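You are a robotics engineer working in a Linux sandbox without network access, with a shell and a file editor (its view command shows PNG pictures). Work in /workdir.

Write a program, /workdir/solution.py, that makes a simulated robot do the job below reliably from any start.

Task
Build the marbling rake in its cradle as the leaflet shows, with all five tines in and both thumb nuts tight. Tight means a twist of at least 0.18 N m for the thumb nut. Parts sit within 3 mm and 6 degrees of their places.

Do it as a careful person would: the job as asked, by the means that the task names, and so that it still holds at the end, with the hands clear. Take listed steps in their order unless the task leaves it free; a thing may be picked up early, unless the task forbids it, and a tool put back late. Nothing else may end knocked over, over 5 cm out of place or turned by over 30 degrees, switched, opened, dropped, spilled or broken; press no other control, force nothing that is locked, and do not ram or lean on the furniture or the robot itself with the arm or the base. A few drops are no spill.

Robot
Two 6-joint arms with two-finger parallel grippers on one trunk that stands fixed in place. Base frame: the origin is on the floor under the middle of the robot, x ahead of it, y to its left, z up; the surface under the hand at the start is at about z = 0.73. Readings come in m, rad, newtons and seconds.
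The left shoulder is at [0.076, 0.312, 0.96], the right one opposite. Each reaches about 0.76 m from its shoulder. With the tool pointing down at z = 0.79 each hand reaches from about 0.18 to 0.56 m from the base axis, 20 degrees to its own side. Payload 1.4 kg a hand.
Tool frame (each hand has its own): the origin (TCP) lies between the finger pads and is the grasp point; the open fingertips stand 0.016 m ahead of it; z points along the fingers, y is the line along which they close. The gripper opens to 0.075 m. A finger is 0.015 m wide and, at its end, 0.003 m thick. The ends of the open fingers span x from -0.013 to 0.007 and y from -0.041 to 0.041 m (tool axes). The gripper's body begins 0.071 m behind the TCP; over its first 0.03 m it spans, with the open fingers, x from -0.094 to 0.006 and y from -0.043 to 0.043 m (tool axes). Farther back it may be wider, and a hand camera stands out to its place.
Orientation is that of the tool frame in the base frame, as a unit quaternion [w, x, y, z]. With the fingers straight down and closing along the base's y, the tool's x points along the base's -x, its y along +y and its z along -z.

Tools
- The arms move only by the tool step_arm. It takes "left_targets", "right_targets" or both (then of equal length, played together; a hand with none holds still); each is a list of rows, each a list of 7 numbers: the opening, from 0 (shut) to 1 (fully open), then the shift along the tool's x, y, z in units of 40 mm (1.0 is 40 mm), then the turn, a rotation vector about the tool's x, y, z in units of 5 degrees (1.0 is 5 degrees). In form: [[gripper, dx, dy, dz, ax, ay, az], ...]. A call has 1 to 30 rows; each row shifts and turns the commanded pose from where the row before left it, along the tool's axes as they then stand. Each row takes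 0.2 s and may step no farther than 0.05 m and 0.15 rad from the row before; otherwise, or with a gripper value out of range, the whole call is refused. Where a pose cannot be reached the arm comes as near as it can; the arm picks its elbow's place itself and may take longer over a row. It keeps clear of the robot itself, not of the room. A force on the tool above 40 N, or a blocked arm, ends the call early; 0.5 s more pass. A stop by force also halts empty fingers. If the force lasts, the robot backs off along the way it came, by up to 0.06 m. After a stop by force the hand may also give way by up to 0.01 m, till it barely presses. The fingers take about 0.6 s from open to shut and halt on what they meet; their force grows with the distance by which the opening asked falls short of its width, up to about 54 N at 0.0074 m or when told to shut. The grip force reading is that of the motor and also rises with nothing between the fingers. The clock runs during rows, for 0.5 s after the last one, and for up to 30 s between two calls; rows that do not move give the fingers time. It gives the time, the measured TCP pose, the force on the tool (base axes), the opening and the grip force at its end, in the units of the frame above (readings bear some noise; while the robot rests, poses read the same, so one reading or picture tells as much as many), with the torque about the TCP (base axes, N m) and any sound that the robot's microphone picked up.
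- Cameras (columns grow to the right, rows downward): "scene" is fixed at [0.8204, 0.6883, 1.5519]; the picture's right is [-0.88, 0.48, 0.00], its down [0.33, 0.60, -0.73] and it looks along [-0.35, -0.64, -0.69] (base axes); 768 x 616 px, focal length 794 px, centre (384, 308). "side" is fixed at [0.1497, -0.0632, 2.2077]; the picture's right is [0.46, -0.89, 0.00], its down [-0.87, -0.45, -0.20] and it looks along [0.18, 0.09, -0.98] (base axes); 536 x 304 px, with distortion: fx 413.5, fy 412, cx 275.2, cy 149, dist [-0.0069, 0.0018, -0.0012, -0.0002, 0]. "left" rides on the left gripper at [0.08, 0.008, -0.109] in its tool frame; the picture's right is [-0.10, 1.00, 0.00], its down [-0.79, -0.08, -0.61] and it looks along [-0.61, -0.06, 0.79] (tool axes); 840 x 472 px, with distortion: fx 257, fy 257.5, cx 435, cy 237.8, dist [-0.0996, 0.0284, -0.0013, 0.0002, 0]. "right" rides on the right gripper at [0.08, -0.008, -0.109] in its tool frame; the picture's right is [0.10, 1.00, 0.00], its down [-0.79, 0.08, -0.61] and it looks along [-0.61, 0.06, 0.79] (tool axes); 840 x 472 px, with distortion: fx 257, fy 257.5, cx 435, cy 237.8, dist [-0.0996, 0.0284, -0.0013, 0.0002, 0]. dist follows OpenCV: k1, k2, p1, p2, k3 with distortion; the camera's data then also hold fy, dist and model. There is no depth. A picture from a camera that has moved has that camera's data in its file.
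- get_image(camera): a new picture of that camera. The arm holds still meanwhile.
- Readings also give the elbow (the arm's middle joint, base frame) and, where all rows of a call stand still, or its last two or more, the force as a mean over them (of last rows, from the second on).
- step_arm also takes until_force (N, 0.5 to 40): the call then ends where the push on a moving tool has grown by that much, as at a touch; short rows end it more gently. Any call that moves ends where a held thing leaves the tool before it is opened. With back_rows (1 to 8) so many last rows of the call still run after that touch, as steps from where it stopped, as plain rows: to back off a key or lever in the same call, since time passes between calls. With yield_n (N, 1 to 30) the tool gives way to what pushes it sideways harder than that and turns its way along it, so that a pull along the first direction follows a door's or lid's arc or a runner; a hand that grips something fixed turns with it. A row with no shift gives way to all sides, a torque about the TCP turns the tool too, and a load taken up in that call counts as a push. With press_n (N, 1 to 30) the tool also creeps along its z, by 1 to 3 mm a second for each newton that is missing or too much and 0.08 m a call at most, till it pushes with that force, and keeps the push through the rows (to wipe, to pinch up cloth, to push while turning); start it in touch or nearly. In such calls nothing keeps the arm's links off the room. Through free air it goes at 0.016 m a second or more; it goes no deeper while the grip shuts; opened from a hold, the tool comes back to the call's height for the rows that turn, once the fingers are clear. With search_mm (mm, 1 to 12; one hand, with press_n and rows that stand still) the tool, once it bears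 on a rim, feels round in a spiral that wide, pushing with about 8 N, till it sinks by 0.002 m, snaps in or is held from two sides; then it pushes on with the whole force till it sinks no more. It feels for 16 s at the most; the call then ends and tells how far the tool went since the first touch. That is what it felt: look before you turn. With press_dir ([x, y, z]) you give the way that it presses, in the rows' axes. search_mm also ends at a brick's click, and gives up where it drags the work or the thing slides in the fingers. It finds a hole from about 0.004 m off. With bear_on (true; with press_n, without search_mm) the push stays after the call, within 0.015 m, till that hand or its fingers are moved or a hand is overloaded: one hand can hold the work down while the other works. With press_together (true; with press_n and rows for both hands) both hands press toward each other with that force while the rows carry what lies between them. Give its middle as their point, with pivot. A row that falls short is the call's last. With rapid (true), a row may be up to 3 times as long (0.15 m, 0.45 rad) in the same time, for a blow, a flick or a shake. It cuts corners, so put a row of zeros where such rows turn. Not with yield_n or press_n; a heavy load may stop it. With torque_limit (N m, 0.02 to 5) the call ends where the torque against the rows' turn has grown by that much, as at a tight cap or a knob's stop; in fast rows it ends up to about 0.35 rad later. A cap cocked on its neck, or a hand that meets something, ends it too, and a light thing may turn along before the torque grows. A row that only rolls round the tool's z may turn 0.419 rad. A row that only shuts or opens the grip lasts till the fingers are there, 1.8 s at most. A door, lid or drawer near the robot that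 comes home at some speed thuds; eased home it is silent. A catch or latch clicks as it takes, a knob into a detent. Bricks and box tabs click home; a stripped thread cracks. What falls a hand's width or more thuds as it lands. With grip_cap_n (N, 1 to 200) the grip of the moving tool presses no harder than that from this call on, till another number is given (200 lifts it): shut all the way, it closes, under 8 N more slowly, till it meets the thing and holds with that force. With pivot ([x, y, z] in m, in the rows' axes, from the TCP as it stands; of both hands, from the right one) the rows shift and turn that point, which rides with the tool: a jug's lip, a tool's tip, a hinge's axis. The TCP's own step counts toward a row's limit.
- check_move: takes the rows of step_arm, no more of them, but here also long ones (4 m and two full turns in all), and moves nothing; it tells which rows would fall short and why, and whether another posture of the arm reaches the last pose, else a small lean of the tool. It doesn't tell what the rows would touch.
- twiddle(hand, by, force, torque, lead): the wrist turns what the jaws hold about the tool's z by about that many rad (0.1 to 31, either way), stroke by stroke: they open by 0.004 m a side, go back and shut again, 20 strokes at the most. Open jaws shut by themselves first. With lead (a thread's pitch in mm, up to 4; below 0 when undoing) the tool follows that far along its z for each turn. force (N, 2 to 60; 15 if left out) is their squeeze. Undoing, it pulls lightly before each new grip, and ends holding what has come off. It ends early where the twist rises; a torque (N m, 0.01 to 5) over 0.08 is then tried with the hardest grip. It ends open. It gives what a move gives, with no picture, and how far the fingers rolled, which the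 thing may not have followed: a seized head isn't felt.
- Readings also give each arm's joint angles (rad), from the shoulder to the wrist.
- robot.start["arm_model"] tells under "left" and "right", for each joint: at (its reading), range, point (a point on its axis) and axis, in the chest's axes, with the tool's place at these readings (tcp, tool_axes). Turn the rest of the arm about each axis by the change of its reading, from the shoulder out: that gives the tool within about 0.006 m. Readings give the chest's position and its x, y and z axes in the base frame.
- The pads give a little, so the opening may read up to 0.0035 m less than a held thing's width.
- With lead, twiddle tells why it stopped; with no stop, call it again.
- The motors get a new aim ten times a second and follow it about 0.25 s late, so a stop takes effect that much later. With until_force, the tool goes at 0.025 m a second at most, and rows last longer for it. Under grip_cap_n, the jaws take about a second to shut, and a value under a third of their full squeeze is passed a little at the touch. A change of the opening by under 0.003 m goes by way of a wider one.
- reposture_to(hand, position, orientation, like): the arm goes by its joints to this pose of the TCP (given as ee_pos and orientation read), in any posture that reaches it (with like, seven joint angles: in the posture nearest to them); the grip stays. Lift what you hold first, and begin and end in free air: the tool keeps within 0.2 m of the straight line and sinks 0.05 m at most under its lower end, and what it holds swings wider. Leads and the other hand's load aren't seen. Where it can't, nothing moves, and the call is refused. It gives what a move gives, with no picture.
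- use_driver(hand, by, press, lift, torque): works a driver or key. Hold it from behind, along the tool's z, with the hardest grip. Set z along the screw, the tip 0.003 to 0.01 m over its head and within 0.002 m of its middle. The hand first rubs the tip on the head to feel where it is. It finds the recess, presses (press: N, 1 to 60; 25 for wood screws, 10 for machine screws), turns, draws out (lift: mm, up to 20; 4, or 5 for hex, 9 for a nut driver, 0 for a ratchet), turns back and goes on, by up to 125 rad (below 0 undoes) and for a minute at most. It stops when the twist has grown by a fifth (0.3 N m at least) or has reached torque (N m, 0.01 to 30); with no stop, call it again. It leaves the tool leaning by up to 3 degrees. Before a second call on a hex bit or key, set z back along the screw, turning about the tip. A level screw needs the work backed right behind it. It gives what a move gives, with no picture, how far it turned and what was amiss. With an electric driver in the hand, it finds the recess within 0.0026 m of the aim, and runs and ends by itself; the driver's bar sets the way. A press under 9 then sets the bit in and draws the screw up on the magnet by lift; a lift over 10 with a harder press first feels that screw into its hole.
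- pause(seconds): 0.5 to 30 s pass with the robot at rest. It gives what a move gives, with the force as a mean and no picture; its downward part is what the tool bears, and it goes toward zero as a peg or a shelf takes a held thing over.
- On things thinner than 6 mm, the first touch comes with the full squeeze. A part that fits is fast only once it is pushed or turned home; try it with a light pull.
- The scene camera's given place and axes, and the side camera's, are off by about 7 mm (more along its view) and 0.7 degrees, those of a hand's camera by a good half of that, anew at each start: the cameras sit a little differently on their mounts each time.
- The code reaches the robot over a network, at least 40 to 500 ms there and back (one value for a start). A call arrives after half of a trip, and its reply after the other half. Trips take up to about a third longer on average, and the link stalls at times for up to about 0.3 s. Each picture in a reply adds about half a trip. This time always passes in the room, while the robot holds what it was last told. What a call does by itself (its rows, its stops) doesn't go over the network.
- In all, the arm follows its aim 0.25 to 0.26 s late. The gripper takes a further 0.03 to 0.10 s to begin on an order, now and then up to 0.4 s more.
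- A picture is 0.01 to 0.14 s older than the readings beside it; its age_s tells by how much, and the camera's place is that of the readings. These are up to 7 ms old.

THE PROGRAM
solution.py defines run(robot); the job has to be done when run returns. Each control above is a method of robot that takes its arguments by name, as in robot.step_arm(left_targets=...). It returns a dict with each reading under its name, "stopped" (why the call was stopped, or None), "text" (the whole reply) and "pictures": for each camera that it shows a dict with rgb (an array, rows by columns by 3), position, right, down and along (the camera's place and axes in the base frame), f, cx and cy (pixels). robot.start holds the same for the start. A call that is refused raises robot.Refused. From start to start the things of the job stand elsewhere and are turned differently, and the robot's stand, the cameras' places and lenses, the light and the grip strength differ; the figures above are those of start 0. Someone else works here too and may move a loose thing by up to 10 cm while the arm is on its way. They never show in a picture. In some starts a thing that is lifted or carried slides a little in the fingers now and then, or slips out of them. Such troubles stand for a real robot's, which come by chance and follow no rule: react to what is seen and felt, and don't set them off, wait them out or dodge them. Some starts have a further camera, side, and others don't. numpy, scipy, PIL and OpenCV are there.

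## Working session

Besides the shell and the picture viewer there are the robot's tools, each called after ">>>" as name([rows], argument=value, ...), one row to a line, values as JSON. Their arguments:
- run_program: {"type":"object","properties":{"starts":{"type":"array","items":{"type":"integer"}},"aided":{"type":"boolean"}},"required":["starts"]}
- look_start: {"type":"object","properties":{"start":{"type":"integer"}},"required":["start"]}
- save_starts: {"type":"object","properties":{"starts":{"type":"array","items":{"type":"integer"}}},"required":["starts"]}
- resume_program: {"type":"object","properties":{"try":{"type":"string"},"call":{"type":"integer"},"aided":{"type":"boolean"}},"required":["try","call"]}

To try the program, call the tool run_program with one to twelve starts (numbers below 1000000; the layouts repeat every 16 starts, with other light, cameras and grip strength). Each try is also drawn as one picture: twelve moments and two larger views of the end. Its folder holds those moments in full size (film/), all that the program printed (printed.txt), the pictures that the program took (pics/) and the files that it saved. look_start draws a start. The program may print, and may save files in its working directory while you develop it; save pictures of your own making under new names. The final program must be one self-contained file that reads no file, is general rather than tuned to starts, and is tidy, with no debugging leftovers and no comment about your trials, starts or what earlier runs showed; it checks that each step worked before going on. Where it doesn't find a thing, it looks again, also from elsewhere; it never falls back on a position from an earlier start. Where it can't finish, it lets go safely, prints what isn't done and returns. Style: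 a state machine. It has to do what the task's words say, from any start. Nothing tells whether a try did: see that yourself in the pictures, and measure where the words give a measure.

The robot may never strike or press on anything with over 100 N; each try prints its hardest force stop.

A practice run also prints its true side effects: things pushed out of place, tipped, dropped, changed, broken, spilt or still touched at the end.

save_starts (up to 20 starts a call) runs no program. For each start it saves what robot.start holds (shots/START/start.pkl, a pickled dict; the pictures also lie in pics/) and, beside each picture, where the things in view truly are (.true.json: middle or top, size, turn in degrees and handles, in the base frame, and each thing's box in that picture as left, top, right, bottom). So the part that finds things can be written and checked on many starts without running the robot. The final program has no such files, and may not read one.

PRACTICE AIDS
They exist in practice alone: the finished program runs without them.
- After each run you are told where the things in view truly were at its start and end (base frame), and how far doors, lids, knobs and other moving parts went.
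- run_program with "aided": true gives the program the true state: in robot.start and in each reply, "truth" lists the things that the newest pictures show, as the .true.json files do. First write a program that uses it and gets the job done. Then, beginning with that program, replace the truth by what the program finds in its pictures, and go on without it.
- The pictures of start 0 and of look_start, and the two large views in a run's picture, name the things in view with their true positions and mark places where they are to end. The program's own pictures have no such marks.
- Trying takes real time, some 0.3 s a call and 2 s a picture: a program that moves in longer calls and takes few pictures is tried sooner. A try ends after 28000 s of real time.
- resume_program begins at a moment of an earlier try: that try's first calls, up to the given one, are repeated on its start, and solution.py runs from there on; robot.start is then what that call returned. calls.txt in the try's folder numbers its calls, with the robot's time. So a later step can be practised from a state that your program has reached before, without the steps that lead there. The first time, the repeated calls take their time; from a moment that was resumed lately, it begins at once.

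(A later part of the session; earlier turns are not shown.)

```bash
cd /workdir && tail -22 runs/026_start62/dev.txt; tail -22 runs/026_start53/dev.txt; grep -n -B14 -A12 '^Setback' runs/026_start48/dev.txt | cut -c1-200; grep -n -B14 -A12 '^Setback' runs/026_start52/dev.txt | cut -c1-200; cat show.py
```

```text
-1:0.36 -3:0.54 -6:0.50 -9:0.55 -12:0.56 -15:0.68 1:-0.16 1:-0.37 2:-0.41 -1:0.36 -2:0.55 -5:0.62    stroke turned=-18 gap=-0.61 T=0.62 truth=[]
== SCREW thumb nut c674 t2010
== INSPECT thumb nut c674 t2010
153 r look_at c677 0.90  [ 0.1  0.5 -1. ] 
154 l look_at c681 0.90  [0.2 0.4 0.3] 
     measure nut 0.79/58 [-0.2  0.6  0.7  0.5 -0.1  0.1] z 819.4
     measure nut 0.88/68 [-0.4  0.2  0.3 -0.2 -1.   0.1] z 819.7
     measure nut 0.88/61 [ 0.1  0.3  0.4 -0.  -0.3  0. ] z 818.7
     measure nut 0.89/51 [-0.2 -0.2  0.   0.4  0.1 -0.1] z 818.8
     measure handle 0.77/242 [ 0.2  1.3  0.  -3.1  3.  -0.3] z 809.2
     measure handle 0.79/256 [-0.2 -0.3  0.2  0.5  2.8 -0.4] z 809.4
     measure flat 0.00/0 [0. 0. 0. 0. 0. 0.] z 795.5
     measure flat 0.00/0 [0. 0. 0. 0. 0. 0.] z 795.5
     measure flat 0.00/0 [0. 0. 0. 0. 0. 0.] z 795.1
     measure flat 0.00/0 [0. 0. 0. 0. 0. 0.] z 795.1
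     measure round 0.00/0 [0. 0. 0. 0. 0. 0.] z 794.1
     measure round 0.00/0 [0. 0. 0. 0. 0. 0.] z 794.1
     measure round 0.00/0 [0. 0. 0. 0. 0. 0.] z 794.9
     measure round 0.00/0 [0. 0. 0. 0. 0. 0.] z 794.9
     measure round 0.00/0 [0. 0. 0. 0. 0. 0.] z 794.6
     measure round 0.00/0 [0. 0. 0. 0. 0. 0.] z 794.6
The rake is built and both thumb nuts are tight.
-1:0.29 -3:0.48 -6:0.55 -9:0.71 1:-0.20 2:-0.38 3:-0.48 -1:0.32 -3:0.54 -5:0.62    stroke turned=-12 gap=-0.68 T=0.62 truth=[]
== SCREW thumb nut c667 t2048
== INSPECT thumb nut c667 t2048
166 r look_at c670 0.90  [ 1.2 -1.1  0. ] 
167 l look_at c674 0.92  [-0.6 -1.1  1. ] 
     measure nut 0.76/55 [-0.5  0.9  0.3 -0.1 -0.4  0.2] z 819.1
     measure nut 0.71/61 [ 0.2  0.1  0.3 -0.2  0.2  0.1] z 819.4
     measure nut 0.74/57 [-0.2  0.1  0.1 -0.3 -0.2 -0. ] z 818.4
     measure nut 0.83/42 [ 0.  -0.1  0.3 -0.  -0.1  0. ] z 818.7
     measure handle 0.77/230 [ 0.3  0.9 -0.2 -1.8  0.1  5.5] z 808.7
     measure handle 0.74/171 [-0.2 -0.7  0.5  0.5  1.2  2.6] z 809.2
     measure flat 0.85/4 [0. 0. 0. 0. 0. 0.] z 795.0
     measure flat 0.00/0 [0. 0. 0. 0. 0. 0.] z 795.0
     measure flat 1.00/10 [0. 0. 0. 0. 0. 0.] z 795.2
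     measure flat 0.00/0 [0. 0. 0. 0. 0. 0.] z 795.2
     measure round 0.00/0 [0. 0. 0. 0. 0. 0.] z 794.5
     measure round 0.00/0 [0. 0. 0. 0. 0. 0.] z 794.5
     measure round 0.00/0 [0. 0. 0. 0. 0. 0.] z 794.8
     measure round 0.00/0 [0. 0. 0. 0. 0. 0.] z 794.8
     measure round 0.00/0 [0. 0. 0. 0. 0. 0.] z 794.6
     measure round 0.00/0 [0. 0. 0. 0. 0. 0.] z 794.6
The rake is built and both thumb nuts are tight.
166-75 r let_down c178 0.88  [ 0.2 -0.1  0.6] held 0.92/63  [-0.   0.   0.1  0.1 -0.6 -0.1]
167-   down to=-7.0 farther=0.0 off=[-0.2 -1.3 -5.3]
168-76 r let_down c180 0.86  [-0.1 -0.1 -0.1] held 0.96/56  [-0.   0.   0.1 -0.5  0.5  0.2]
169-   down to=-15.0 farther=0.0 off=[  0.    0.3 -14.2]
170-77 r let_down c182 0.77  [-0.3  0.1 -0.2] held 0.81/48  [ 0.1 -0.   0.1  1.4  0.1 -0.7]
171-   down to=-52.5 farther=0.0 off=[ -0.   -0.4 -49.8]
172-78 r fit c185 0.85  [-0.1  0.1 -0.9] 
173-     measure flat 0.92/50 [ 0.  -0.2 -0.4 -0.1 -1.  -0.2] z 794.7
174-   fitted off=[ 0.1 -0.1 -0.4 -0.3 -0.9 -0.4] support=0.9200000166893005 count=50
175-== CHOOSE flat tine c185 t694
176-   plan part=handle bar worth=0.2 arm=left g=26 heading=6 lean=42 side=0 fitting=True
177-== TAKE handle bar c185 t698
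178-79 l take c189 1.00  [-1.7  3.9 -1.7] 
179-     measure handle 0.81/288 [ 1.5  1.  -1.   0.2 28.2 -2.5] z 739.5
180:Setback: the left arm cannot reach along a line
181-== RECOVER handle bar c189 t713
182-== SEEK handle bar c191 t716
183-== CHOOSE handle bar c191 t716
184-   plan part=handle bar worth=0.17 arm=left g=76 heading=6 lean=45 side=0 fitting=True
185-== TAKE handle bar c191 t722
186-80 l take c194 0.99  [ 0.8 -3.4  1.8] 
187-     measure handle 0.88/301 [-1.3 -0.3  0.6  1.  -1.6  5.4] z 740.1
188-81 l align c198 0.95  [-0.1  0.9  0.4] 
189-     measure handle 0.78/298 [-0.1  0.1  0.   0.6 -1.   3. ] z 740.2
190-82 l align c202 0.98  [-1.1  0.3 -2.6] 
191-     measure handle 0.75/293 [-0.1 -0.2  0.2 -0.5 -1.7 -1.4] z 740.4
192-83 l align c205 0.86  [1.2 0.7 1.2] 
--
205-89 l let_down c221 0.84  [-0.  -0.1  0.3] held 0.74/362  [-0.   0.1  0.   1.7  3.2  1.8]
206-   down to=-7.0 farther=0.0 off=[ 0.5 -0.3 -5.   0.8 -0.3 -5. ]
207-90 l let_down c223 0.81  [ 0.   0.3 -0.1] held 0.72/344  [ 0.  -0.   0.  -0.1 -1.3  0. ]
208-   down to=-15.0 farther=0.0 off=[  0.9  -0.2 -12.6   0.6  -0.2 -13. ]
209-91 l let_down c225 0.78  [ 0.  -0.5  0.2] held 0.70/341  [-0.  -0.   0.1 -0.5 -0.   0.4]
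210-   down to=-23.5 farther=0.0 off=[  1.   -0.7 -21.1   1.3  -0.7 -20.6]
211-92 l fit c228 0.74  [-0.3  0.  -1.3] 
212-     measure handle 0.70/364 [ 0.9 -0.7 -0.3 -0.7 15.8 -0.5] z 808.8
213-   fitted off=[ 0.8 -0.6 -0.2 -0.8 15.9 -1.3] support=0.696390688419342 count=364
214-== CHOOSE handle bar c228 t804
215-   plan part=thumb nut worth=0.97 arm=left g=84 heading=-48 lean=30 side=0 fitting=True
216-== TAKE thumb nut c228 t812
217-93 l take c231 0.88  [ 0.2 -0.5  0.6] 
218-     measure nut 0.28/66 [0. 0. 0. 0. 0. 0.] z 730.3
219:Setback: the thumb nut is not where it was
220-== RECOVER thumb nut c231 t824
221-== SEEK thumb nut c233 t827
222-96 l look_at c239 0.87  [ 0.2  0.  -0.9] 
223-   exact kind=nut score=1.18 at=[-105.2  352.3  731.5] tilt=2 support=0.61 count=114 n=2 near=1 looks=1
224-97 l look_at c241 0.87  [ 0.1 -0.1  0.8] 
225-   exact kind=nut score=1.31 at=[-104.2  353.8  729.8] tilt=1 support=0.74 count=175 n=3 near=2 looks=2
226-== CHOOSE thumb nut c241 t856
227-   plan part=thumb nut worth=1.0 arm=left g=84 heading=4 lean=31 side=1 fitting=True
228-== TAKE thumb nut c241 t865
229-98 l take c244 0.85  [-1.7 -1.  -1.2] 
230-     measure nut 0.85/66 [-0.5  0.2  0.4 -0.7  3.2 -0.8] z 730.1
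231-99 l align c246 0.79  [ 0.4 -0.2  0.5] 
193-86 r let_down c221 0.86  [0.3 0.1 0.7] held 0.78/393  [-0.  -0.   0.  -1.   0.2 -0.3]
194-   down to=-7.0 farther=0.0 off=[ 0.1 -0.3 -5.8  0.1 -0.3 -5.2]
195-87 r let_down c223 0.86  [ 0.1 -0.1  0.1] held 0.75/374  [-0.   0.   0.   0.7 -0.6 -0. ]
196-   down to=-15.0 farther=0.0 off=[  0.4   0.5 -13.1   0.6   0.5 -13.3]
197-88 r let_down c225 0.85  [0.1 0.1 0.1] held 0.79/371  [ 0.   0.  -0.   0.1  0.4  0.6]
198-   down to=-23.5 farther=0.0 off=[  0.3   0.4 -20.8   0.2   0.4 -21.1]
199-89 r fit c228 0.89  [-0.4 -0.2 -1.4] 
200-     measure handle 0.84/363 [ 0.3  0.4 -0.2  0.4  6.2 -1.9] z 808.8
201-   fitted off=[ 0.3  0.4 -0.2  0.2  6.1 -0.4] support=0.8385800123214722 count=363
202-== CHOOSE handle bar c228 t733
203-   plan part=thumb nut worth=0.95 arm=left g=84 heading=65 lean=30 side=-1 fitting=True
204-== TAKE thumb nut c228 t741
205-90 l take c232 0.88  [ 0.4 -0.7  0.7] 
206-     measure nut 0.06/63 [0. 0. 0. 0. 0. 0.] z 730.4
207:Setback: the thumb nut is not where it was
208-== RECOVER thumb nut c232 t756
209-== SEEK thumb nut c234 t758
210-93 l look_at c240 0.75  [ 0.3  1.1 -0.7] 
211-   exact kind=nut score=1.13 at=[ 16.9 346.  732.1] tilt=3 support=0.87 count=71 n=1 near=1 looks=1
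212-== CHOOSE thumb nut c240 t772
213-   plan part=thumb nut worth=1.0 arm=left g=84 heading=-5 lean=28 side=2 fitting=True
214-== TAKE thumb nut c240 t777
215-94 l take c243 0.82  [-0.1 -1.1 -0. ] 
216-     measure nut 0.78/68 [-0.3  0.1 -0.4 -4.7 -0.6  1.3] z 731.8
217-95 l align c246 0.74  [ 0.   0.3 -0. ] 
218-     measure nut 0.84/68 [-0.4 -0.2 -0.3 -4.3 -3.3  0.5] z 731.4
219-96 l align c248 0.72  [-0.5  0.1 -0.2] 
from lv import *
import sys
run=sys.argv[1]; kind=sys.argv[2]; half=int(sys.argv[3]); ds=load(run)
ims=[]
for k in map(int,sys.argv[4:]):
    d=ds[k]; v=view(d)
    bodies=[(SHAPES[kk],p) for kk,p in d.get('parts',[]) if p is not None and (kk==kind or kind=='all')]
    c=carry(d['tool'],FINGERTIP) if 'tool' in d else np.array([0,0,.78])
    ims.append(around(v,c,(int(half*1.3),half),max(1,round(190/half)),bodies,label=k))
mont(ims,'v/show.png',3)
```

```bash
cd /workdir && cat src/b_vision.py src/b_search.py
```

```text
# ---------------------------------------------------------------- pictures

class View:
    """A picture with its lens and the camera's pose."""

    def __init__(self, picture):
        self.rgb = np.asarray(picture["rgb"])
        self.size = np.array(self.rgb.shape[1::-1])
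        self.pose = pose_of(picture["position"], np.array([picture["right"], picture["down"], picture["along"]]).T)
        self.focal = np.array([picture["f"], picture.get("fy", picture["f"])], float)
        self.centre = np.array([picture["cx"], picture["cy"]]) - 0.5
        self.lens = np.array(picture.get("dist", np.zeros(5)), float)
        self.tone = cv2.GaussianBlur(np.sqrt(self.rgb.astype(np.float32) / 255), (0, 0), 0.7)
        self.blockers, self.placed, self.doubt = [], True, np.zeros((6, 6))
        self._directions = None
        steps = np.linalg.norm(self.tone[::3, 1::3][:, :-1] - self.tone[::3, 2::3][:, :len(self.tone[0, 1::3]) - 1], axis=2)
        self.faint = float(np.clip(3.5 * np.median(steps), 0.008, 0.03))

    @property
    def eye(self):
        return self.pose[:3, 3]

    def project(self, points):
        local = (points - self.eye) @ self.pose[:3, :3]
        depth = np.maximum(local[..., 2], 1e-3)
        x, y = np.clip(local[..., 0] / depth, -3, 3), np.clip(local[..., 1] / depth, -3, 3)
        k1, k2, p1, p2, k3 = self.lens
        r2 = x * x + y * y
        gain = 1 + r2 * (k1 + r2 * (k2 + r2 * k3))
        return np.stack([x * gain + 2 * p1 * x * y + p2 * (r2 + 2 * x * x),
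                         y * gain + p1 * (r2 + 2 * y * y) + 2 * p2 * x * y], -1) * self.focal + self.centre

    def rays(self, pixels):
        matrix = np.array([[self.focal[0], 0, self.centre[0]], [0, self.focal[1], self.centre[1]], [0, 0, 1]])
        flat = cv2.undistortPointsIter(np.array(pixels, float).reshape(-1, 1, 2), matrix, self.lens, None, None,
                                       (cv2.TERM_CRITERIA_COUNT, 40, 0)).reshape(-1, 2)
        rays = np.c_[flat, np.ones(len(flat))] @ self.pose[:3, :3].T
        return rays / np.linalg.norm(rays, axis=1, keepdims=True)

    def frames(self, points, border=4):
        pixels = self.project(points)
        ahead = (points - self.eye) @ self.pose[:3, 2] > 0.02
        return ahead & (pixels > border).all(-1) & (pixels < self.size - 1 - border).all(-1)

    def unhidden(self, points, bodies, margin=0.5 * MM):
        free = np.ones(len(points), bool)
        for shape, pose in bodies:
            back = inverse(pose)
            free[free] = ~shape.hides(carry(back, points[free]), carry(back, self.eye), margin)
        return free

    def shows(self, points, bodies):
        return self.frames(points) & self.unhidden(points, bodies + self.blockers)

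    def doubt_at(self, point):
        """The covariance of the camera's twist, taken about another point."""
        lever = np.eye(6)
        lever[:3, 3:] = np.cross(np.eye(3), point - self.eye).T
        return lever @ self.doubt @ lever.T

    def normals(self, points, tangents):
        step = self.project(points + 1e-4 * tangents) - self.project(points)
        return step[..., ::-1] * [-1, 1] / (np.linalg.norm(step, axis=-1, keepdims=True) + 1e-12)

    def cover(self, pieces, margin):
        """A mask of the pixels that show any of the convex pieces, widened by so many pixels."""
        mask = np.zeros(self.rgb.shape[:2], np.uint8)
        for vertices in pieces:
            points = np.vstack([vertices, *((1 - share) * vertices + share * vertices[k] for share in (1 / 3, 2 / 3)
                                            for k in range(0, len(vertices), len(vertices) // 8 + 1))])
            points = points[(points - self.eye) @ self.pose[:3, 2] > 0.01]
            if len(points):
                cv2.fillConvexPoly(mask, cv2.convexHull(self.project(points).round().astype(np.int32)), 1)
        return cv2.dilate(mask, np.ones((2 * margin + 1,) * 2, np.uint8)) > 0

    def edge_samples(self, shape, pose, others=(), border=4):
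        """Points and tangents of a shape's edges that this picture should show, a few pixels apart."""
        eye = carry(inverse(pose), self.eye)
        chosen = np.flatnonzero(shape.outline(eye))
        chosen = chosen[self.frames(carry(pose, shape.points[chosen]), border)]
        points, tangents = carry(pose, shape.points[chosen]), shape.tangents[chosen] @ pose[:3, :3].T
        slope = np.arctan2(*self.normals(points, tangents).T) % np.pi
        cells = np.c_[self.project(points) // 4, slope // 0.8]
        order = np.argsort(np.linalg.norm(points - self.eye, axis=1))
        seen = order[~shape.hides(shape.points[chosen[order]], eye, -0.1 * MM)]
        seen = seen[np.unique(cells[seen], axis=0, return_index=True)[1]]
        seen = seen[self.unhidden(points[seen], others, 0.0)]
        seen = seen[self.unhidden(points[seen], self.blockers, 1.2 * MM)]
        return points[seen], tangents[seen]

    def edges_near(self, pixels, normals, reach):
        """For each pixel the offsets along its normal of the three strongest edges, and their weights."""
        offsets = np.arange(-reach - 1, reach + 1.01, 0.5)
        across = normals[:, ::-1] * [1, -1]
        profile = 0
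        for aside in (-1.2, 0, 1.2):
            spots = (pixels[:, None] + aside * across[:, None] + offsets[:, None] * normals[:, None]).astype(np.float32)
            profile = profile + cv2.remap(self.tone, spots, None, cv2.INTER_CUBIC, borderMode=cv2.BORDER_REPLICATE) / 3
        contrast = np.linalg.norm(profile[:, 2:] - profile[:, :-2], axis=2)
        slope = np.linalg.norm(profile[:, 2:] ** 2 - profile[:, :-2] ** 2, axis=2)
        before, here, after = slope[:, :-2], slope[:, 1:-1], slope[:, 2:]
        strength = np.where((here >= before) & (here > after), contrast[:, 1:-1], 0)
        places = offsets[2:-2] + 0.25 * np.clip((before - after) / np.minimum(before - 2 * here + after, -1e-9), -1, 1)
        best = np.argsort(-strength, axis=1)[:, :3]
        strength = np.take_along_axis(strength, best, 1)
        return np.take_along_axis(places, best, 1), np.clip((strength / self.faint - 0.5) / 1.5, 0, 1)

    def directions(self, blur):
        """The edges' directions as doubled angles, blurred."""
        if self._directions is None:
            smooth = cv2.GaussianBlur(self.tone, (0, 0), 0.8)
            gx, gy = (cv2.Sobel(smooth, cv2.CV_32F, *order) / 8 for order in ((1, 0), (0, 1)))
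            xx, yy, xy = (gx * gx).sum(2), (gy * gy).sum(2), (gx * gy).sum(2)
            self._directions = np.dstack([xx - yy, 2 * xy]) / (xx + yy + self.faint ** 2)[..., None]
        return cv2.GaussianBlur(self._directions, (0, 0), blur)


def doubled(normals):
    x, y = normals[..., 0], normals[..., 1]
    return np.stack([x * x - y * y, 2 * x * y], -1)


def look_up(image, pixels):
    """The image's values at pixels of the shape (rows, columns, 2); zero outside it."""
    pixels = pixels.astype(np.float32)
    return np.concatenate([cv2.remap(image, pixels[k:k + 30000], None, cv2.INTER_LINEAR)
                           for k in range(0, len(pixels), 30000)])


def twisted(points, twists, centre):
    """The points under each of several twists."""
    return (points - centre) @ turn(twists[:, 3:]).transpose(0, 2, 1) + centre + twists[:, None, :3]


class Fit:
    """Aligns a shape's edges with those in some pictures, by a twist about a centre."""

    PIXEL_NOISE = 1.0

    def __init__(self, shape, pose, views, prior, centre=None, others=()):
        self.shape, self.start, self.views, self.prior, self.others = shape, pose, views, prior, others
        self.centre = pose[:3, 3].copy() if centre is None else np.array(centre)
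        self.twist = np.zeros(6)
        self.information = np.zeros((6, 6))
        self.support, self.count = 0.0, 0

    @property
    def pose(self):
        return displaced(self.start, self.twist, self.centre)

    @property
    def covariance(self):
        return np.linalg.inv(self.information + np.linalg.inv(self.prior))

    def _samples(self, border):
        """Per picture: the visible edge points, carried back to the starting pose, and their normals."""
        pose = self.pose
        back = self.start @ inverse(pose)
        for view in self.views:
            points, tangents = view.edge_samples(self.shape, pose, self.others, border)
            if len(points) > 3:
                yield view, carry(back, points), view.normals(points, tangents)

    def search(self, blurs=(8, 6, 4, 4, 3, 3, 2, 1.5), tries=900, seed=0):
        """A rough search through the prior's range, by drawing twists and keeping the best."""
        random = np.random.RandomState(seed)
        samples = []
        for view, points, normals in self._samples(-20):
            few = random.permutation(len(points))[:200]
            samples.append((view, points[few], doubled(normals[few])))
        if not samples:
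            return self
        mean, covariance, stiffness = self.twist, self.prior, np.linalg.inv(self.prior)
        for blur in blurs:
            twists = random.multivariate_normal(mean, covariance, tries)
            score = sum((look_up(view.directions(blur), view.project(twisted(points, twists, self.centre))) * way)
                        .sum(2).mean(1) for view, points, way in samples) / len(samples)
            score -= 0.002 * (twists @ stiffness * twists).sum(1)
            best = twists[np.argsort(-score)[:tries // 22]]
            mean, covariance = best.mean(0), 1.5 * np.cov(best.T) + 0.03 * covariance
        self.twist = mean
        return self

    def refine(self, reach=4.0):
        """Robust least squares on the distances between the shape's edges and the pictures'."""
        stiffness = np.linalg.inv(self.prior)
        nudges = np.vstack([np.zeros(6), 1e-5 * np.eye(6)])
        for reach, widths in ((reach, np.linspace(reach / 2, 1.0, 5)), (2.0, (0.7, 0.5, 0.5))):
            found = []
            for view, points, normals in self._samples(4):
                pixels = view.project(twisted(points, self.twist[None], self.centre)[0])
                offsets, weights = view.edges_near(pixels, normals, reach)
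                found.append((view, points, normals, (pixels * normals).sum(1)[:, None] + offsets, weights))
            if not found:
                self.information, self.support, self.count = np.zeros((6, 6)), 0.0, 0
                return self
            for width in widths:
                self.information, pull, hits = np.zeros((6, 6)), np.zeros(6), []
                for view, points, normals, places, weights in found:
                    reached = (view.project(twisted(points, self.twist + nudges, self.centre)) * normals).sum(2)
                    slopes = (reached[1:] - reached[0]).T / 1e-5
                    misses = reached[0][:, None] - places
                    shares = weights / (1 + (misses / width) ** 2) ** 2
                    pick = shares.argmax(1)[:, None]
                    miss, share, weight = (np.take_along_axis(a, pick, 1)[:, 0] for a in (misses, shares, weights))
                    share = np.sqrt(share * weight) / self.PIXEL_NOISE ** 2
                    self.information += slopes.T @ (slopes * share[:, None])
                    pull += slopes.T @ (share * miss)
                    hits.append(np.minimum(2 * weight, 1) * (abs(miss) < 0.8))
                self.twist = self.twist - np.linalg.solve(self.information + stiffness, pull + stiffness @ self.twist)
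        hits = np.concatenate(hits)
        self.support, self.count = float(hits.mean()), len(hits)
        return self

    def solve(self, good, searches=3, blurs=(8, 6, 4, 4, 3, 3, 2, 1.5)):
        """Refines from the starting pose, and searches more widely while the edges do not bear it out."""
        self.refine()
        best = (self.support, self.count, self.twist, self.information)
        for seed in range(searches):
            if best[0] >= good:
                break
            self.twist = np.zeros(6)
            self.search(blurs, seed=seed).refine()
            if self.support > best[0]:
                best = (self.support, self.count, self.twist, self.information)
        self.support, self.count, self.twist, self.information = best
        return self


def find_jig(view, slack):
    """The jig's pose in the frame of a picture's camera data, which may be off by the angle slack, or None."""
    middle = np.array([0.0, 0.0, 0.77])
    spots = np.array(list(itertools.product(np.arange(0.36, 0.72, 0.008), np.arange(-0.32, 0.32, 0.008))))
    directions, candidates = view.directions(3.5), []
    for yaw in np.arange(-24, 25, 4) * DEG:
        pose = flat_pose(0.53, 0, 0, yaw)
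        points, tangents = view.edge_samples(JIG, pose, border=-200)
        few = np.random.RandomState(0).permutation(len(points))[:220]
        ways = doubled(view.normals(points[few], tangents[few]))
        moved = points[few] + np.c_[spots - pose[:2, 3], np.zeros(len(spots))][:, None]
        scores = (look_up(directions, view.project(moved)) * ways).sum(2).mean(1)
        candidates += [(scores[k], flat_pose(*spots[k], 0, yaw)) for k in np.argsort(-scores)[:2]]
    for _, pose in sorted(candidates, key=lambda c: -c[0])[:4]:
        fit = Fit(JIG, pose, [view], spread(0.012, (slack, slack, 0.04)), carry(pose, middle)).solve(0.7, 2)
        if fit.support > 0.5 and fit.count > 250:
            return fit.pose
    return None


def fingertip_pixel(grey, expected):
    """Where a dark fingertip ends against a brighter background near the expected pixel, or None."""
    zoom, (left, top) = 8, expected.round().astype(int) - 22
    patch = cv2.resize(grey[top:top + 44, left:left + 44], None, fx=zoom, fy=zoom, interpolation=cv2.INTER_CUBIC)
    dark, bright = np.percentile(patch, 3), np.median(patch[:len(patch) // 2])
    _, labels, stats, _ = cv2.connectedComponentsWithStats((patch < (dark + bright) / 2).astype(np.uint8))
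    if bright < 1.45 * dark or len(stats) < 2:
        return None
    rows, columns = np.nonzero(labels == 1 + stats[1:, cv2.CC_STAT_AREA].argmax())
    tip, lower = (columns[rows == rows.min() + int(depth * zoom)] for depth in (1.5, 7))
    if rows.min() < zoom or not 2 * zoom < len(tip) < 7 * zoom or not 5 * zoom < len(lower) < 13 * zoom:
        return None
    return (np.array([tip.mean(), rows.min() - 0.5]) + 0.5) / zoom - 0.5 + [left, top]



# ---------------------------------------------------------------- finding loose parts

# A part's colour: rows (brightness, red over green, green over blue, offset) that are all above zero on it.
# The three are logarithms, taken against the grey board in the same picture.
TINTS = {"round": [(0, -10, 0, -3.0)],
         "flat": [(0, 0, 10, -6.8)],
         "handle": [(0, 20, 0, -3.5), (0, 20, -20, 1.3), (-10, 0, 0, -0.8)],
         "nut": [(-6, 0, 0, -2.2), (-2, -20, 0, 2.2), (0, 10, 0, 2.5), (-7, 0, -20, 0.8)]}
# How a part may come to rest: turns about its x and y in degrees.
RESTS = {"round": [(0, -84), (0, 0), (0, 180)],
         "flat": [(0, -84), (84, 0), (0, 0), (0, 180)],
         "handle": [(0, 0), (0, 100)],
         "nut": [(0, 0), (0, 35), (0, 90), (0, 180)]}
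HOLES = {kind: [flat_pose(x, y, POST_Z) for owner, x, y in POSTS if owner == kind] + [flat_pose(0, y, RAKE_Z) for y in ys]
         for kind, ys in SEAT_YS.items()}
FIELD = np.array([(-0.36, -0.48), (0.22, 0.48)])
BOARD_POINTS = box(np.arange(-0.08, 0.151, 0.01), np.arange(-0.27, 0.271, 0.01), (BOARD_Z,))


def pieces_of(bodies):
    return [carry(pose, piece) for shape, pose in bodies for piece in shape.pieces]


def ground_under(points):
    x, y = points[..., 0], points[..., 1]
    return np.where((x > BOARD_X[0]) & (x < BOARD_X[1]) & (abs(y) < BOARD_Y[1]), BOARD_Z, TABLE_Z)


class Search:
    """Seeks a kind of part in any pose, by its colour and its edges in several pictures."""

    def __init__(self, kind, things):
        self.kind, self.shape, self.things = kind, SHAPES[kind], things
        self.points, self.normals = self.shape.surface(90, 1 if kind in SEAT_YS else 2)
        self.middle, self.size = self.points.mean(0), np.linalg.norm(self.shape.high - self.shape.low)
        self.corners = np.vstack(self.shape.pieces)
        self.corners = self.corners[np.unique((self.corners / (5 * MM)).round(), axis=0, return_index=True)[1]]
        self.random = np.random.RandomState(0)
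        self.pictures = []

    def add(self, view):
        """Takes in a picture: +1 where it shows the part's colour, -1 where not, and 0 where it cannot tell."""
        board = BOARD_POINTS[view.shows(BOARD_POINTS + MM * UP, [(JIG, np.eye(4))] + self.things)]
        if len(board) < 20 or not view.placed:
            return
        red, green, blue = np.moveaxis(2 * np.log(view.tone + 0.02), 2, 0)
        tints = np.dstack([(red + green + blue) / 3, red - green, green - blue])
        tints -= np.median(look_up(tints, view.project(board)[None])[0], axis=0)
        rows = np.array(TINTS[self.kind], np.float32)
        signs = (tints @ rows[:, :3].T + rows[:, 3]).min(2).clip(-1, 1)
        alike = [thing for thing in self.things if thing[0] is self.shape]
        signs[view.cover(pieces_of(view.blockers), 4) | view.cover(pieces_of(alike) + DARK_PIECES * (self.kind == "nut"), 2)] = 0
        signs[view.cover(JIG.pieces[1:] + pieces_of(self.things), 1) & (signs < 0)] = 0
        self.pictures.append((view, signs))

    def colour_score(self, poses, pictures):
        points, normals = carry_each(poses, self.points), self.normals @ poses[:, :3, :3].transpose(0, 2, 1)
        total, weights = 0.0, 0.5
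        for view, signs in pictures:
            sights = view.eye - carry_each(poses, self.middle[None])
            distances = np.linalg.norm(sights[:, 0], axis=1)
            shares = 4 * (normals * sights).sum(2).clip(0) / distances[:, None]
            seen = look_up(signs, view.project(points))
            weight = np.minimum(view.focal[0] / distances / 1300, 1.5)
            total, weights = total + weight * (shares * seen).mean(1), weights + 0.5 * weight * (shares * abs(seen)).mean(1)
        corners = carry_each(poses, self.corners)
        gaps = (corners[..., 2] - ground_under(corners)).min(1)
        return total / weights * (1 - np.clip(gaps / 0.04, 0, 0.3)) + np.minimum(gaps + 1.5 * MM, 0) / 0.01

    def edge_score(self, poses, pictures, blur):
        total, order = 0.0, self.random.permutation(len(self.shape.points))
        for view, _ in pictures:
            eyes = np.einsum("kij,ki->kj", poses[:, :3, :3], view.eye - poses[:, :3, 3])
            chosen = order[np.argsort(~self.shape.outline(eyes)[:, order], axis=1, kind="stable")[:, :80]]
            points = carry_each(poses, self.shape.points[chosen])
            ways = doubled(view.normals(points, self.shape.tangents[chosen] @ poses[:, :3, :3].transpose(0, 2, 1)))
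            total = total + (look_up(view.directions(blur), view.project(points)) * ways).sum(2).mean(1)
        return total / len(pictures)

    def attitudes(self, count, rests):
        """Axes in which the part may lie, near one of the ways in which it comes to rest."""
        random, rests = self.random, np.array(rests) * DEG
        wobble = random.normal(size=(count, 3)) * random.choice((0.02, 0.12, 0.3), (count, 1), p=(0.45, 0.35, 0.2))
        return (turn(UP * random.uniform(0, 2 * np.pi, (count, 1))) @ turn(wobble)
                @ turn(np.c_[rests[random.randint(len(rests), size=count)], np.zeros(count)]))

    def guesses(self, view, signs, count):
        """Poses that would put the part on pixels of its colour."""
        pixels = np.argwhere(signs > 0.5)[:, ::-1]
        if len(pixels) < 8:
            return np.zeros((0, 4, 4))
        count *= 4
        rays, axes = view.rays(pixels[self.random.randint(len(pixels), size=count)]), self.attitudes(count, RESTS[self.kind])
        offsets = np.einsum("kij,kj->ki", axes, self.points[self.random.randint(len(self.points), size=count)])
        heights = self.random.choice((TABLE_Z, BOARD_Z, RAKE_Z, 0.82), count, p=(0.4, 0.45, 0.075, 0.075))
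        heights += offsets[:, 2] - (axes[:, 2] @ self.corners.T).min(1)
        places = view.eye + rays * ((view.eye[2] - heights) / np.maximum(-rays[:, 2], 0.01))[:, None] - offsets
        inside = ((places[:, :2] > FIELD[0]) & (places[:, :2] < FIELD[1])).all(1)
        return poses_of(places, axes)[inside][:count // 4]

    def evolve(self, poses, score, steps, kept):
        """Keeps the best poses and shakes them, less and less; gives the last of them, best first, and the best score."""
        for step in steps:
            best = poses[np.argsort(-score(poses, step))[:kept]]
            poses = np.repeat(best, 7, axis=0)
            shakes = self.random.normal(size=(len(poses), 6)) * step * self.random.uniform(0, 1.5, (len(poses), 1))
            axes = turn(shakes[:, 3:] * 2.5 / self.size) @ poses[:, :3, :3]
            middles = carry_each(poses, self.middle[None])[:, 0] + shakes[:, :3]
            poses = np.vstack([best, poses_of(middles - axes @ self.middle, axes)])
        scores = score(poses, steps[-1])
        return poses[np.argsort(-scores)], scores.max()

    def roughly(self):
        """The most likely pose by colour alone, and its score; None where no picture shows the colour."""
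        poses = np.vstack([np.zeros((0, 4, 4))] + [self.guesses(*picture, 4000 // len(self.pictures)) for picture in self.pictures])
        if not len(poses):
            return None, 0.0
        poses, score = self.evolve(poses, lambda poses, _: self.colour_score(poses, self.pictures), np.multiply((6, 5, 4, 3, 2, 2, 1), MM), 100)
        return poses[0], score

    def close_pictures(self, pose):
        """Up to three pictures that show the part in this pose well, the best first."""
        points, rated = carry(pose, self.points[::3]) + 2 * MM * UP, []
        for view, signs in self.pictures:
            share = view.shows(points, [(JIG, np.eye(4))] + self.things).mean()
            rated.append((share * view.focal[0] / np.linalg.norm(view.eye - points.mean(0)), view, signs))
        rated.sort(key=lambda entry: -entry[0])
        return [(view, signs) for worth, view, signs in rated[:3] if worth > 36 / min(self.size, 0.06)]

    def rule_out(self, pose):
        for view, signs in self.pictures:
            signs[view.cover(pieces_of([(self.shape, pose)]), 2) & (signs > 0)] = 0

    def exactly(self, pose, pictures):
        """The fit of the part's edges near a rough pose, whose axes may be wrong."""
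        def score(poses, step):
            return self.colour_score(poses, pictures) + 4 * self.edge_score(poses, pictures, 1 + 600 * step)

        def fit_from(start, prior):
            return Fit(self.shape, start, [view for view, _ in pictures], prior, carry(start, self.middle),
                       [(JIG, np.eye(4))] + self.things).refine(3)

        fits, middle = [], carry(pose, self.middle)
        for hole in HOLES.get(self.kind, ()):
            if np.linalg.norm(carry(hole, self.middle) - middle) < 0.012 and (fit := fit_from(hole, spread(0.5 * MM, 0.003))).support > 0.7:
                return fit
        for axes in [np.tile(pose[:3, :3], (40, 1, 1))] + [self.attitudes(600, [rest]) for rest in RESTS[self.kind]]:
            poses = poses_of(middle - axes @ self.middle + self.random.normal(size=(len(axes), 3)) * 1.5 * MM, axes)
            best = self.evolve(poses, score, np.multiply((3, 2, 2, 1.5, 1, 0.7, 0.5), MM), 40)[0][0]
            fits.append(fit_from(best, spread(2 * MM, 0.06)))
        return max(fits, key=lambda fit: fit.support * fit.count ** 0.3)
```

```bash
cd /workdir && cat src/c_arm.py
```

```text
# ---------------------------------------------------------------- the arms

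class Chain:
    """An arm's nominal kinematics, in the base frame."""

    MOVING = [0, 1, 3, 4, 5, 6]

    def __init__(self, model, chest):
        self.rest = np.array(model["at"])[self.MOVING]
        self.low, self.high = np.array(model["range"])[self.MOVING].T
        self.points = carry(chest, np.array(model["point"])[self.MOVING])
        axes = np.array(model["axis"])[self.MOVING] @ chest[:3, :3].T
        self.axes = axes / np.linalg.norm(axes, axis=1, keepdims=True)
        self.crosses = np.array([np.cross(np.eye(3), axis) for axis in self.axes])
        self.tool = chest @ pose_of(model["tcp"], np.array(model["tool_axes"]).T)

    def forward(self, joints):
        """The tool's pose, and the joints' points and axes."""
        angles = (joints - self.rest)[:, None, None]
        spins = np.eye(3) + np.sin(angles) * self.crosses + (1 - np.cos(angles)) * (self.crosses @ self.crosses)
        steps = np.tile(np.eye(4), (6, 1, 1))
        steps[:, :3, :3] = spins
        steps[:, :3, 3] = self.points - np.einsum("kij,kj->ki", spins, self.points)
        links = np.array(list(itertools.accumulate(steps, np.matmul)))
        points = np.einsum("kij,kj->ki", links[:, :3, :3], self.points) + links[:, :3, 3]
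        return links[-1] @ self.tool, points, np.einsum("kij,kj->ki", links[:, :3, :3], self.axes)

    def jacobian(self, joints, point=(0, 0, 0)):
        tool, points, axes = self.forward(joints)
        return tool, np.vstack([np.cross(axes, carry(tool, point) - points).T, axes.T])

    def elbow_up(self, tools):
        """Joint angles for an array of poses, in closed form; where they are out of reach the elbow is straight."""
        normal, roll_axis = self.axes[1], self.axes[5]
        outward = np.cross(normal, UP)
        wrist = self.points[5] + roll_axis * ((self.points[4] - self.points[5]) @ roll_axis)
        moves = tools @ inverse(self.tool)
        wrists, rolls = moves[..., :3, :] @ np.r_[wrist, 1] - self.points[0], moves[..., :3, :3] @ roll_axis
        outwards = wrists * (1, 1, 0) / np.linalg.norm(wrists[..., :2], axis=-1, keepdims=True)

        def in_plane(vectors, out):
            return vectors[..., 2] + 1j * (vectors * out).sum(-1)

        shoulder, upper, fore, hand = in_plane(np.diff([*self.points[:4], wrist], axis=0), outward)
        pitch = np.angle(in_plane(rolls, outwards) / in_plane(roll_axis, outward))
        span = in_plane(wrists, outwards) - hand * np.exp(1j * pitch) - shoulder
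        bend = np.arccos(np.clip((abs(span) ** 2 - abs(upper) ** 2 - abs(fore) ** 2) / (2 * abs(upper * fore)), -1, 1))
        lift = np.angle(span / upper / (abs(upper) + abs(fore) * np.exp(1j * bend)))
        bend -= np.angle(fore / upper)
        normals = np.cross(UP, outwards)
        hinge, marks = np.cross(normals, rolls), moves[..., :3, :3] @ self.axes[4]
        return self.rest + np.stack([
            self.axes[0, 2] * np.arctan2(outwards @ normal, outwards @ outward), lift, bend, wrapped(pitch - lift - bend),
            np.arcsin(roll_axis @ normal) - np.arcsin(np.clip((rolls * normals).sum(-1), -1, 1)),
            wrapped(np.arctan2((np.cross(hinge, marks) * rolls).sum(-1), (hinge * marks).sum(-1)) + self.rest[5]) - self.rest[5]], -1)

    def solve(self, target, joints):
        """Joint angles for the target near the given ones, or None."""
        scale = np.array([1, 1, 1, 0.2, 0.2, 0.2])
        last = np.inf
        for count in range(40):
            tool, slopes = self.jacobian(joints)
            miss = twist_between(tool, target) * scale
            size = np.linalg.norm(miss)
            if size < 2e-5:
                return joints
            if count > 6 and size > 0.97 * last:
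                break
            last, slopes = size, slopes * scale[:, None]
            step = np.linalg.solve(slopes.T @ slopes + 2e-5 * np.eye(6), slopes.T @ miss)
            joints = np.clip(joints + step * min(1, 0.4 / abs(step).max()), self.low, self.high)
        return None


class Calibration:
    """A Kalman filter for where the tool and its camera truly are, given the motors' angles."""

    OFFSETS, SAG, PLAY, BASE, FLANGE, MOUNT = (slice(0, 6), slice(6, 8), slice(8, 14), slice(14, 20),
                                               slice(20, 23), slice(23, 26))
    PLAY_SIZE = np.array([2.0, 2.0, 2.0, 3.0, 3.0, 4.0]) * 1e-3

    def __init__(self, chain, jig_in_base, mount):
        self.chain, self.base, self.mount = chain, inverse(jig_in_base), mount
        self.state = np.zeros(26)
        self.covariance = np.diag(np.r_[0.012, 0.02, 0.02, 0.04, 0.04, 0.06, 0.02, 0.02, self.PLAY_SIZE,
                                        0.015, 0.015, 0.006, 0.008, 0.012, 0.015, [0.003] * 3, [0.006] * 3] ** 2)
        self.last_joints = None

    def _parts(self, joints, state):
        _, points, _ = self.chain.forward(joints)
        overhang = np.linalg.norm(points[3, :2] - points[1:3, :2], axis=1) / 0.25 - (1.6, 0.9)
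        offsets = state[self.OFFSETS] + state[self.PLAY]
        offsets[1:3] += state[self.SAG] * overhang
        base = self.base @ displaced(np.eye(4), state[self.BASE], self.chain.points[0])
        return offsets, base, pose_of(state[self.FLANGE])

    def tool(self, joints, state=None):
        offsets, base, flange = self._parts(joints, self.state if state is None else state)
        return base @ self.chain.forward(joints + offsets)[0] @ flange

    def camera_in_tool(self, state=None):
        return displaced(self.mount, np.r_[0, 0, 0, (self.state if state is None else state)[self.MOUNT]], FINGERTIP)

    def camera(self, joints, state=None):
        return self.tool(joints, state) @ self.camera_in_tool(state)

    def jacobian(self, joints, point):
        offsets, base, flange = self._parts(joints, self.state)
        slopes = self.chain.jacobian(joints + offsets, carry(flange, point))[1]
        return np.kron(np.eye(2), base[:3, :3]) @ slopes

    def postures(self, tools):
        """Rough motor angles for an array of poses."""
        offsets, base, flange = self._parts(self.chain.rest, self.state)
        return self.chain.elbow_up(inverse(base) @ tools @ inverse(flange)) - self.state[self.OFFSETS]

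    def joints_for(self, tool, near):
        """Motor angles that truly bring the tool to the pose, or None."""
        for _ in range(2):
            offsets, base, flange = self._parts(near, self.state)
            found = self.chain.solve(inverse(base) @ tool @ inverse(flange), near + offsets)
            if found is None:
                return None
            near = found - offsets
        return near

    def _slopes(self, joints, state):
        camera = self.camera(joints, state)
        return camera, np.array([twist_between(camera, self.camera(joints, state + 1e-5 * unit)) / 1e-5
                                 for unit in np.eye(len(state))]).T

    def predict(self, joints):
        """The camera's expected pose and the covariance of its twist."""
        if self.last_joints is not None:
            kept = np.ones(len(self.state))
            kept[self.PLAY] = 0.85 * np.exp(-abs(joints - self.last_joints).max() / 0.4)
            self.state *= kept
            self.covariance *= np.outer(kept, kept)
            self.covariance[self.PLAY, self.PLAY] += np.diag((1 - kept[self.PLAY] ** 2) * self.PLAY_SIZE ** 2)
        self.last_joints = joints
        return self.belief(joints)

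    def belief(self, joints):
        camera, slopes = self._slopes(joints, self.state)
        return camera, slopes @ self.covariance @ slopes.T + spread(0.3 * MM, 0.001)

    def update(self, joints, camera, information):
        """Takes in a camera pose that was measured with this information matrix."""
        noise = np.linalg.inv(information + spread(1.0, 1.0)) + spread(0.05 * MM, 2e-4)
        state = self.state
        for _ in range(3):
            expected, slopes = self._slopes(joints, state)
            gain = self.covariance @ slopes.T @ np.linalg.inv(slopes @ self.covariance @ slopes.T + noise)
            state = self.state + gain @ (twist_between(expected, camera) + slopes @ (state - self.state))
        rest = np.eye(len(state)) - gain @ slopes
        self.state, self.covariance = state, rest @ self.covariance @ rest.T + gain @ noise @ gain.T


class Setback(Exception):
    """A step did not work out; the state machine decides how to go on."""


class Interrupted(Setback):
    """The robot ended a move early."""


class Arm:
    """Moves one hand to true poses, allowing for the friction in its soft joints, and takes its pictures."""

    FRICTION = np.array([6.2, 15.0, 5.0, 4.0, 4.5, 5.5]) * 1e-3
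    BACKLASH = 0.0028

    def __init__(self, robot, side, jig_in_base):
        self.robot, self.side, self.sign = robot, side, 1 if side == "left" else -1
        start = robot.start
        self.first_view = View(start["pictures"][side])
        self.chain = Chain(start["arm_model"][side], pose_of(start["chest position"], np.array(start["chest axes"]).T))
        self.joints = np.array(start[side + "_joint angles"])[Chain.MOVING]
        self.take(start)
        self.aim, self.bias = self.joints.copy(), np.zeros(6)
        self.command = self.chain.forward(self.aim)[0]
        mount = inverse(self.command) @ self.first_view.pose
        self.calibration = Calibration(self.chain, jig_in_base, mount)
        self.grip, self.held, self.parked, self.calibrated = 1.0, None, False, False

    def take(self, reply, aims=()):
        """Reads the joints from a reply; the first link trails its motor by the backlash."""
        self.reply = reply
        joints = np.array(reply[self.side + "_joint angles"])[Chain.MOVING]
        tool, slopes = self.chain.jacobian(joints)
        slopes = slopes[:3]
        miss = np.array(reply[self.side + "_ee_pos"]) - tool[:3, 3]
        joints += slopes.T @ np.linalg.solve(slopes @ slopes.T + 0.03 * np.eye(3), miss)
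        link = self.joints[0]
        for aim in aims:
            link = np.clip(link, aim[0] - 2 * self.FRICTION[0], aim[0] + 2 * self.FRICTION[0])
        joints[0] = np.clip(link, joints[0] - self.BACKLASH, joints[0] + self.BACKLASH)
        self.joints = joints
        self.opening = float(reply[self.side + "_width"])

    @property
    def tool(self):
        return self.calibration.tool(self.joints)

    def joints_for(self, tool, near=None):
        return self.calibration.joints_for(tool, self.joints if near is None else near)

    def posture(self, tool):
        """Joint angles for the tool's pose with the elbow up, or None."""
        return self.joints_for(tool, np.clip(self.calibration.postures(tool), self.chain.low, self.chain.high))

    def ease(self, tools):
        """How well the arm takes each of an array of poses: 1 with room to spare, 0 at a joint's or the reach's end."""
        joints = self.calibration.postures(tools)
        room = np.minimum(joints - self.chain.low, self.chain.high - joints).min(-1)
        return np.minimum(np.minimum(room, (joints[..., 2] - 0.42) / 2) / 0.25, 1)

    def raised(self, joints, angle):
        """The joint angles with the shoulder drawn up, a folded elbow opened a little and the hand's lean kept."""
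        fold = np.clip(joints[2] - 1.8, 0, 0.7)
        return np.clip(joints + angle * np.array([0, -1, -fold, 1 + fold, 0, 0]), self.chain.low + 0.03, self.chain.high - 0.03)

    def play(self, aims, **options):
        """Runs through joint aims, one row each unless a step is too long for that."""
        rows, marks, pose = [], [], self.command
        for aim in aims:
            start, target = pose, self.chain.forward(aim)[0]
            whole = twist_between(start, target)
            count = int(max(np.linalg.norm(whole[:3]) / 0.048, np.linalg.norm(whole[3:]) / 0.145)) + 1
            for k in range(1, count + 1):
                following = displaced(start, whole * k / count)
                step = inverse(pose) @ following
                rows.append([float(v) for v in (self.grip, *step[:3, 3] / 0.04, *turn_vector(step[:3, :3]) / (5 * DEG))])
                marks.append((following, aim))
                pose = following
        for first in range(0, len(rows), 30):
            reply = self.robot.step_arm(**{self.side + "_targets": rows[first:first + 30]}, **options)
            self.take(reply, [aim for _, aim in marks[first:first + 30]])
            self.command, self.aim = marks[first:first + 30][-1]
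            if reply["stopped"] or "out of reach" in reply["text"]:
                self.relax("the commanded pose is now the measured one" in (reply["stopped"] or ""))
                raise Interrupted(f"the {self.side} arm did not get there: {reply['stopped'] or 'out of reach'}")

    def relax(self, done):
        """Sets the commanded pose to where the hand is, unless the robot has done so."""
        self.aim = self.joints.copy()
        self.command = self.chain.forward(self.aim)[0]
        if not done:
            x, y, z, w = Rotation.from_matrix(self.command[:3, :3]).as_quat()
            with contextlib.suppress(self.robot.Refused):
                self.robot.reposture_to(hand=self.side, position=self.command[:3, 3].tolist(),
                                        orientation=[float(v) for v in (w, x, y, z)], like=self.reply[self.side + "_joint angles"])

    def aims_along(self, path):
        """Joint aims that draw the joints along a path of joint angles, against their friction."""
        aims, ways, last = [], np.zeros(6), self.joints
        for joints in path:
            moving = abs(joints - last) > 0.0005
            ways, last = np.where(moving, np.sign(joints - last), ways), np.where(moving, joints, last)
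            aims.append(joints + self.bias + ways * self.FRICTION)
        return aims

    def follow(self, path, free=True):
        """Follows joint angles; in free air, what is missed at the end corrects later aims."""
        self.play(self.aims_along(path))
        if free:
            self.bias = np.clip(self.bias + np.clip(0.5 * (path[-1] - self.joints), -0.004, 0.004), -0.025, 0.025)

    def line(self, target, step=0.02, point=(0, 0, 0)):
        """Joint angles along a straight line of a point of the tool, easing out at the end."""
        start, near = self.tool, self.joints
        whole = twist_between(start, target, point)
        count = int(max(np.linalg.norm(whole[:3]), 0.22 * np.linalg.norm(whole[3:])) / step) + 1
        path = []
        for share in [*np.arange(1, count) / count, 1 - 0.45 / count, 1 - 0.1 / count, 1]:
            near = self.joints_for(displaced(start, whole * share, carry(start, point)), near)
            if near is None:
                raise Setback(f"the {self.side} arm cannot reach along a line")
            path.append(near)
        return path

    def glide(self, target, step=0.02, point=(0, 0, 0), free=True):
        self.follow(self.line(target, step, point), free)

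    def swing(self, corners):
        """Moves through joint angles on straight lines between them, easing into each."""
        path, start = [], self.joints
        for end in corners:
            distance = np.linalg.norm((self.calibration.tool(end) - self.calibration.tool(start))[:3, 3])
            count = int(max(abs(end - start).max() / 0.1, distance / 0.03)) + 3
            path += [start + share * (end - start) for share in np.sin(np.arange(1, count + 1) / count * np.pi / 2)]
            start = end
        self.follow(path)

    def misses(self, target, point, tolerance):
        return abs(twist_between(self.tool, target, point) / tolerance).max() > 1

    def settle(self, target, point, tolerance, rounds=4):
        """Brings a point of the tool to its place, within a tolerance for each part of the twist.

        The large joints stick and slip, so the last millimetres are left to the wrist where it can make them.
        """
        for _ in range(rounds):
            if not self.misses(target, point, tolerance):
                return
            miss = twist_between(self.tool, target, point) / tolerance
            slopes = self.calibration.jacobian(self.joints, point) / tolerance[:, None]
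            for free in ([3, 4, 5], [0, 3, 4, 5], [0, 2, 3, 4, 5], [0, 1, 2, 3, 4, 5]):
                change = np.zeros(6)
                change[free] = np.linalg.lstsq(slopes[:, free], miss, rcond=None)[0]
                if abs(miss - slopes @ change).max() < 0.6:
                    break
            change[abs(change) * abs(slopes).max(0) < 0.25] = 0
            self.follow([self.joints + 0.6 * change, self.joints + change])

        """Moves the fingers, which are sometimes slow to start."""
        self.grip = float(np.clip(opening / FULL_OPENING, 0, 1))
        self.play([self.joints + self.bias] * 2)
        if self.opening < self.grip * FULL_OPENING - 3 * MM:
            self.play([self.aim] * 2)

    def grasp(self, width):
        """Shuts the fingers and tells whether they hold something of this width."""
        self.set_grip(0)
        if not self.holds(width):
            note('slow grasp', opening=np.array(self.opening), width=np.array(width))
            self.play([self.aim] * 2)
        return self.holds(width)

    def bodies_at(self, tool, opening=None):
        held = [(self.held.shape, tool @ self.held.in_hand)] if self.held else []
        return hand_bodies(tool, self.opening if opening is None else opening) + [(CAMERA_HOUSING, tool)] + held

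    def bodies(self):
        return self.bodies_at(self.tool)

    def links(self):
        """(shape, pose) of the upper arm and the forearm."""
        _, points, axes = self.chain.forward(self.joints)
        ways = np.diff(points[1:4], axis=0) - np.outer(np.diff(points[1:4], axis=0) @ axes[1], axes[1])
        ways /= np.linalg.norm(ways, axis=1, keepdims=True)
        return [(ARM_LINK, self.calibration.base @ pose_of(point, np.c_[way, axes[1], np.cross(way, axes[1])]))
                for point, way in zip(points[1:], ways)]

    def holds(self, width):
        return max(width - 4 * MM, 0.5 * MM) < self.opening < width + 2 * MM

    def mount_camera(self, views):
        """Corrects the camera's place on the hand by where pictures show the open fingertips; False if they do not."""
        view, across = self.first_view, np.array([0, self.opening + FINGERTIP_THICKNESS, 0])
        view.pose = self.calibration.mount
        greys = [other.rgb.astype(np.float32).mean(2) for other in [view] + views]
        pixels = []
        for side in (-0.99, 0.99):
            found = (fingertip_pixel(grey, view.project(FINGERTIP + side * across / 2)) for grey in greys + [np.max(greys, axis=0)])
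            found = np.array([pixel for pixel in found if pixel is not None]).reshape(-1, 2)
            agreeing = np.linalg.norm(found - found[:, None], axis=2) < 0.5
            if agreeing.sum() == len(found):
                return False
            pixels.append(found[agreeing[agreeing.sum(1).argmax()]].mean(0))
        first, second = view.rays(pixels)
        depths = np.linalg.lstsq(np.c_[-first, second], across, rcond=None)[0]
        offset = view.eye + (depths[0] * first + depths[1] * second) / 2 - FINGERTIP
        if np.linalg.norm(offset) > 0.02:
            return False
        self.calibration.mount[:3, 3] -= offset
        self.calibration.state[Calibration.FLANGE] += offset
        return True

    def look(self, things, robot_bodies):
        """Takes a picture and places it against the jig, which the things and the robot may hide in part."""
        view = View(self.robot.get_image(camera=self.side)["pictures"][self.side])
        view.pose, view.doubt = self.calibration.predict(self.joints)
        view.blockers = [body for body in self.bodies() if body[0] is not CAMERA_HOUSING] + robot_bodies
        rough = np.sqrt(view.doubt[3:, 3:].trace()) > 0.03
        fit = Fit(JIG, np.eye(4), [view], 2 * view.doubt, view.eye, things)
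        fit.solve(0.8 if rough else 0.68, 5 if rough else 2, (10, 8, 6, 6, 4, 4, 3, 2, 1.5) if rough else (4, 3, 2, 1.5))
        view.support = fit.support
        view.placed = fit.support > 0.55 and fit.count > (300 if rough else 40)
        if view.placed:
            self.calibration.update(self.joints, inverse(fit.pose) @ view.pose, fit.information)
            view.pose, view.doubt = self.calibration.belief(self.joints)
        view.blockers = hand_bodies(self.tool, self.opening) + robot_bodies
        return view
```

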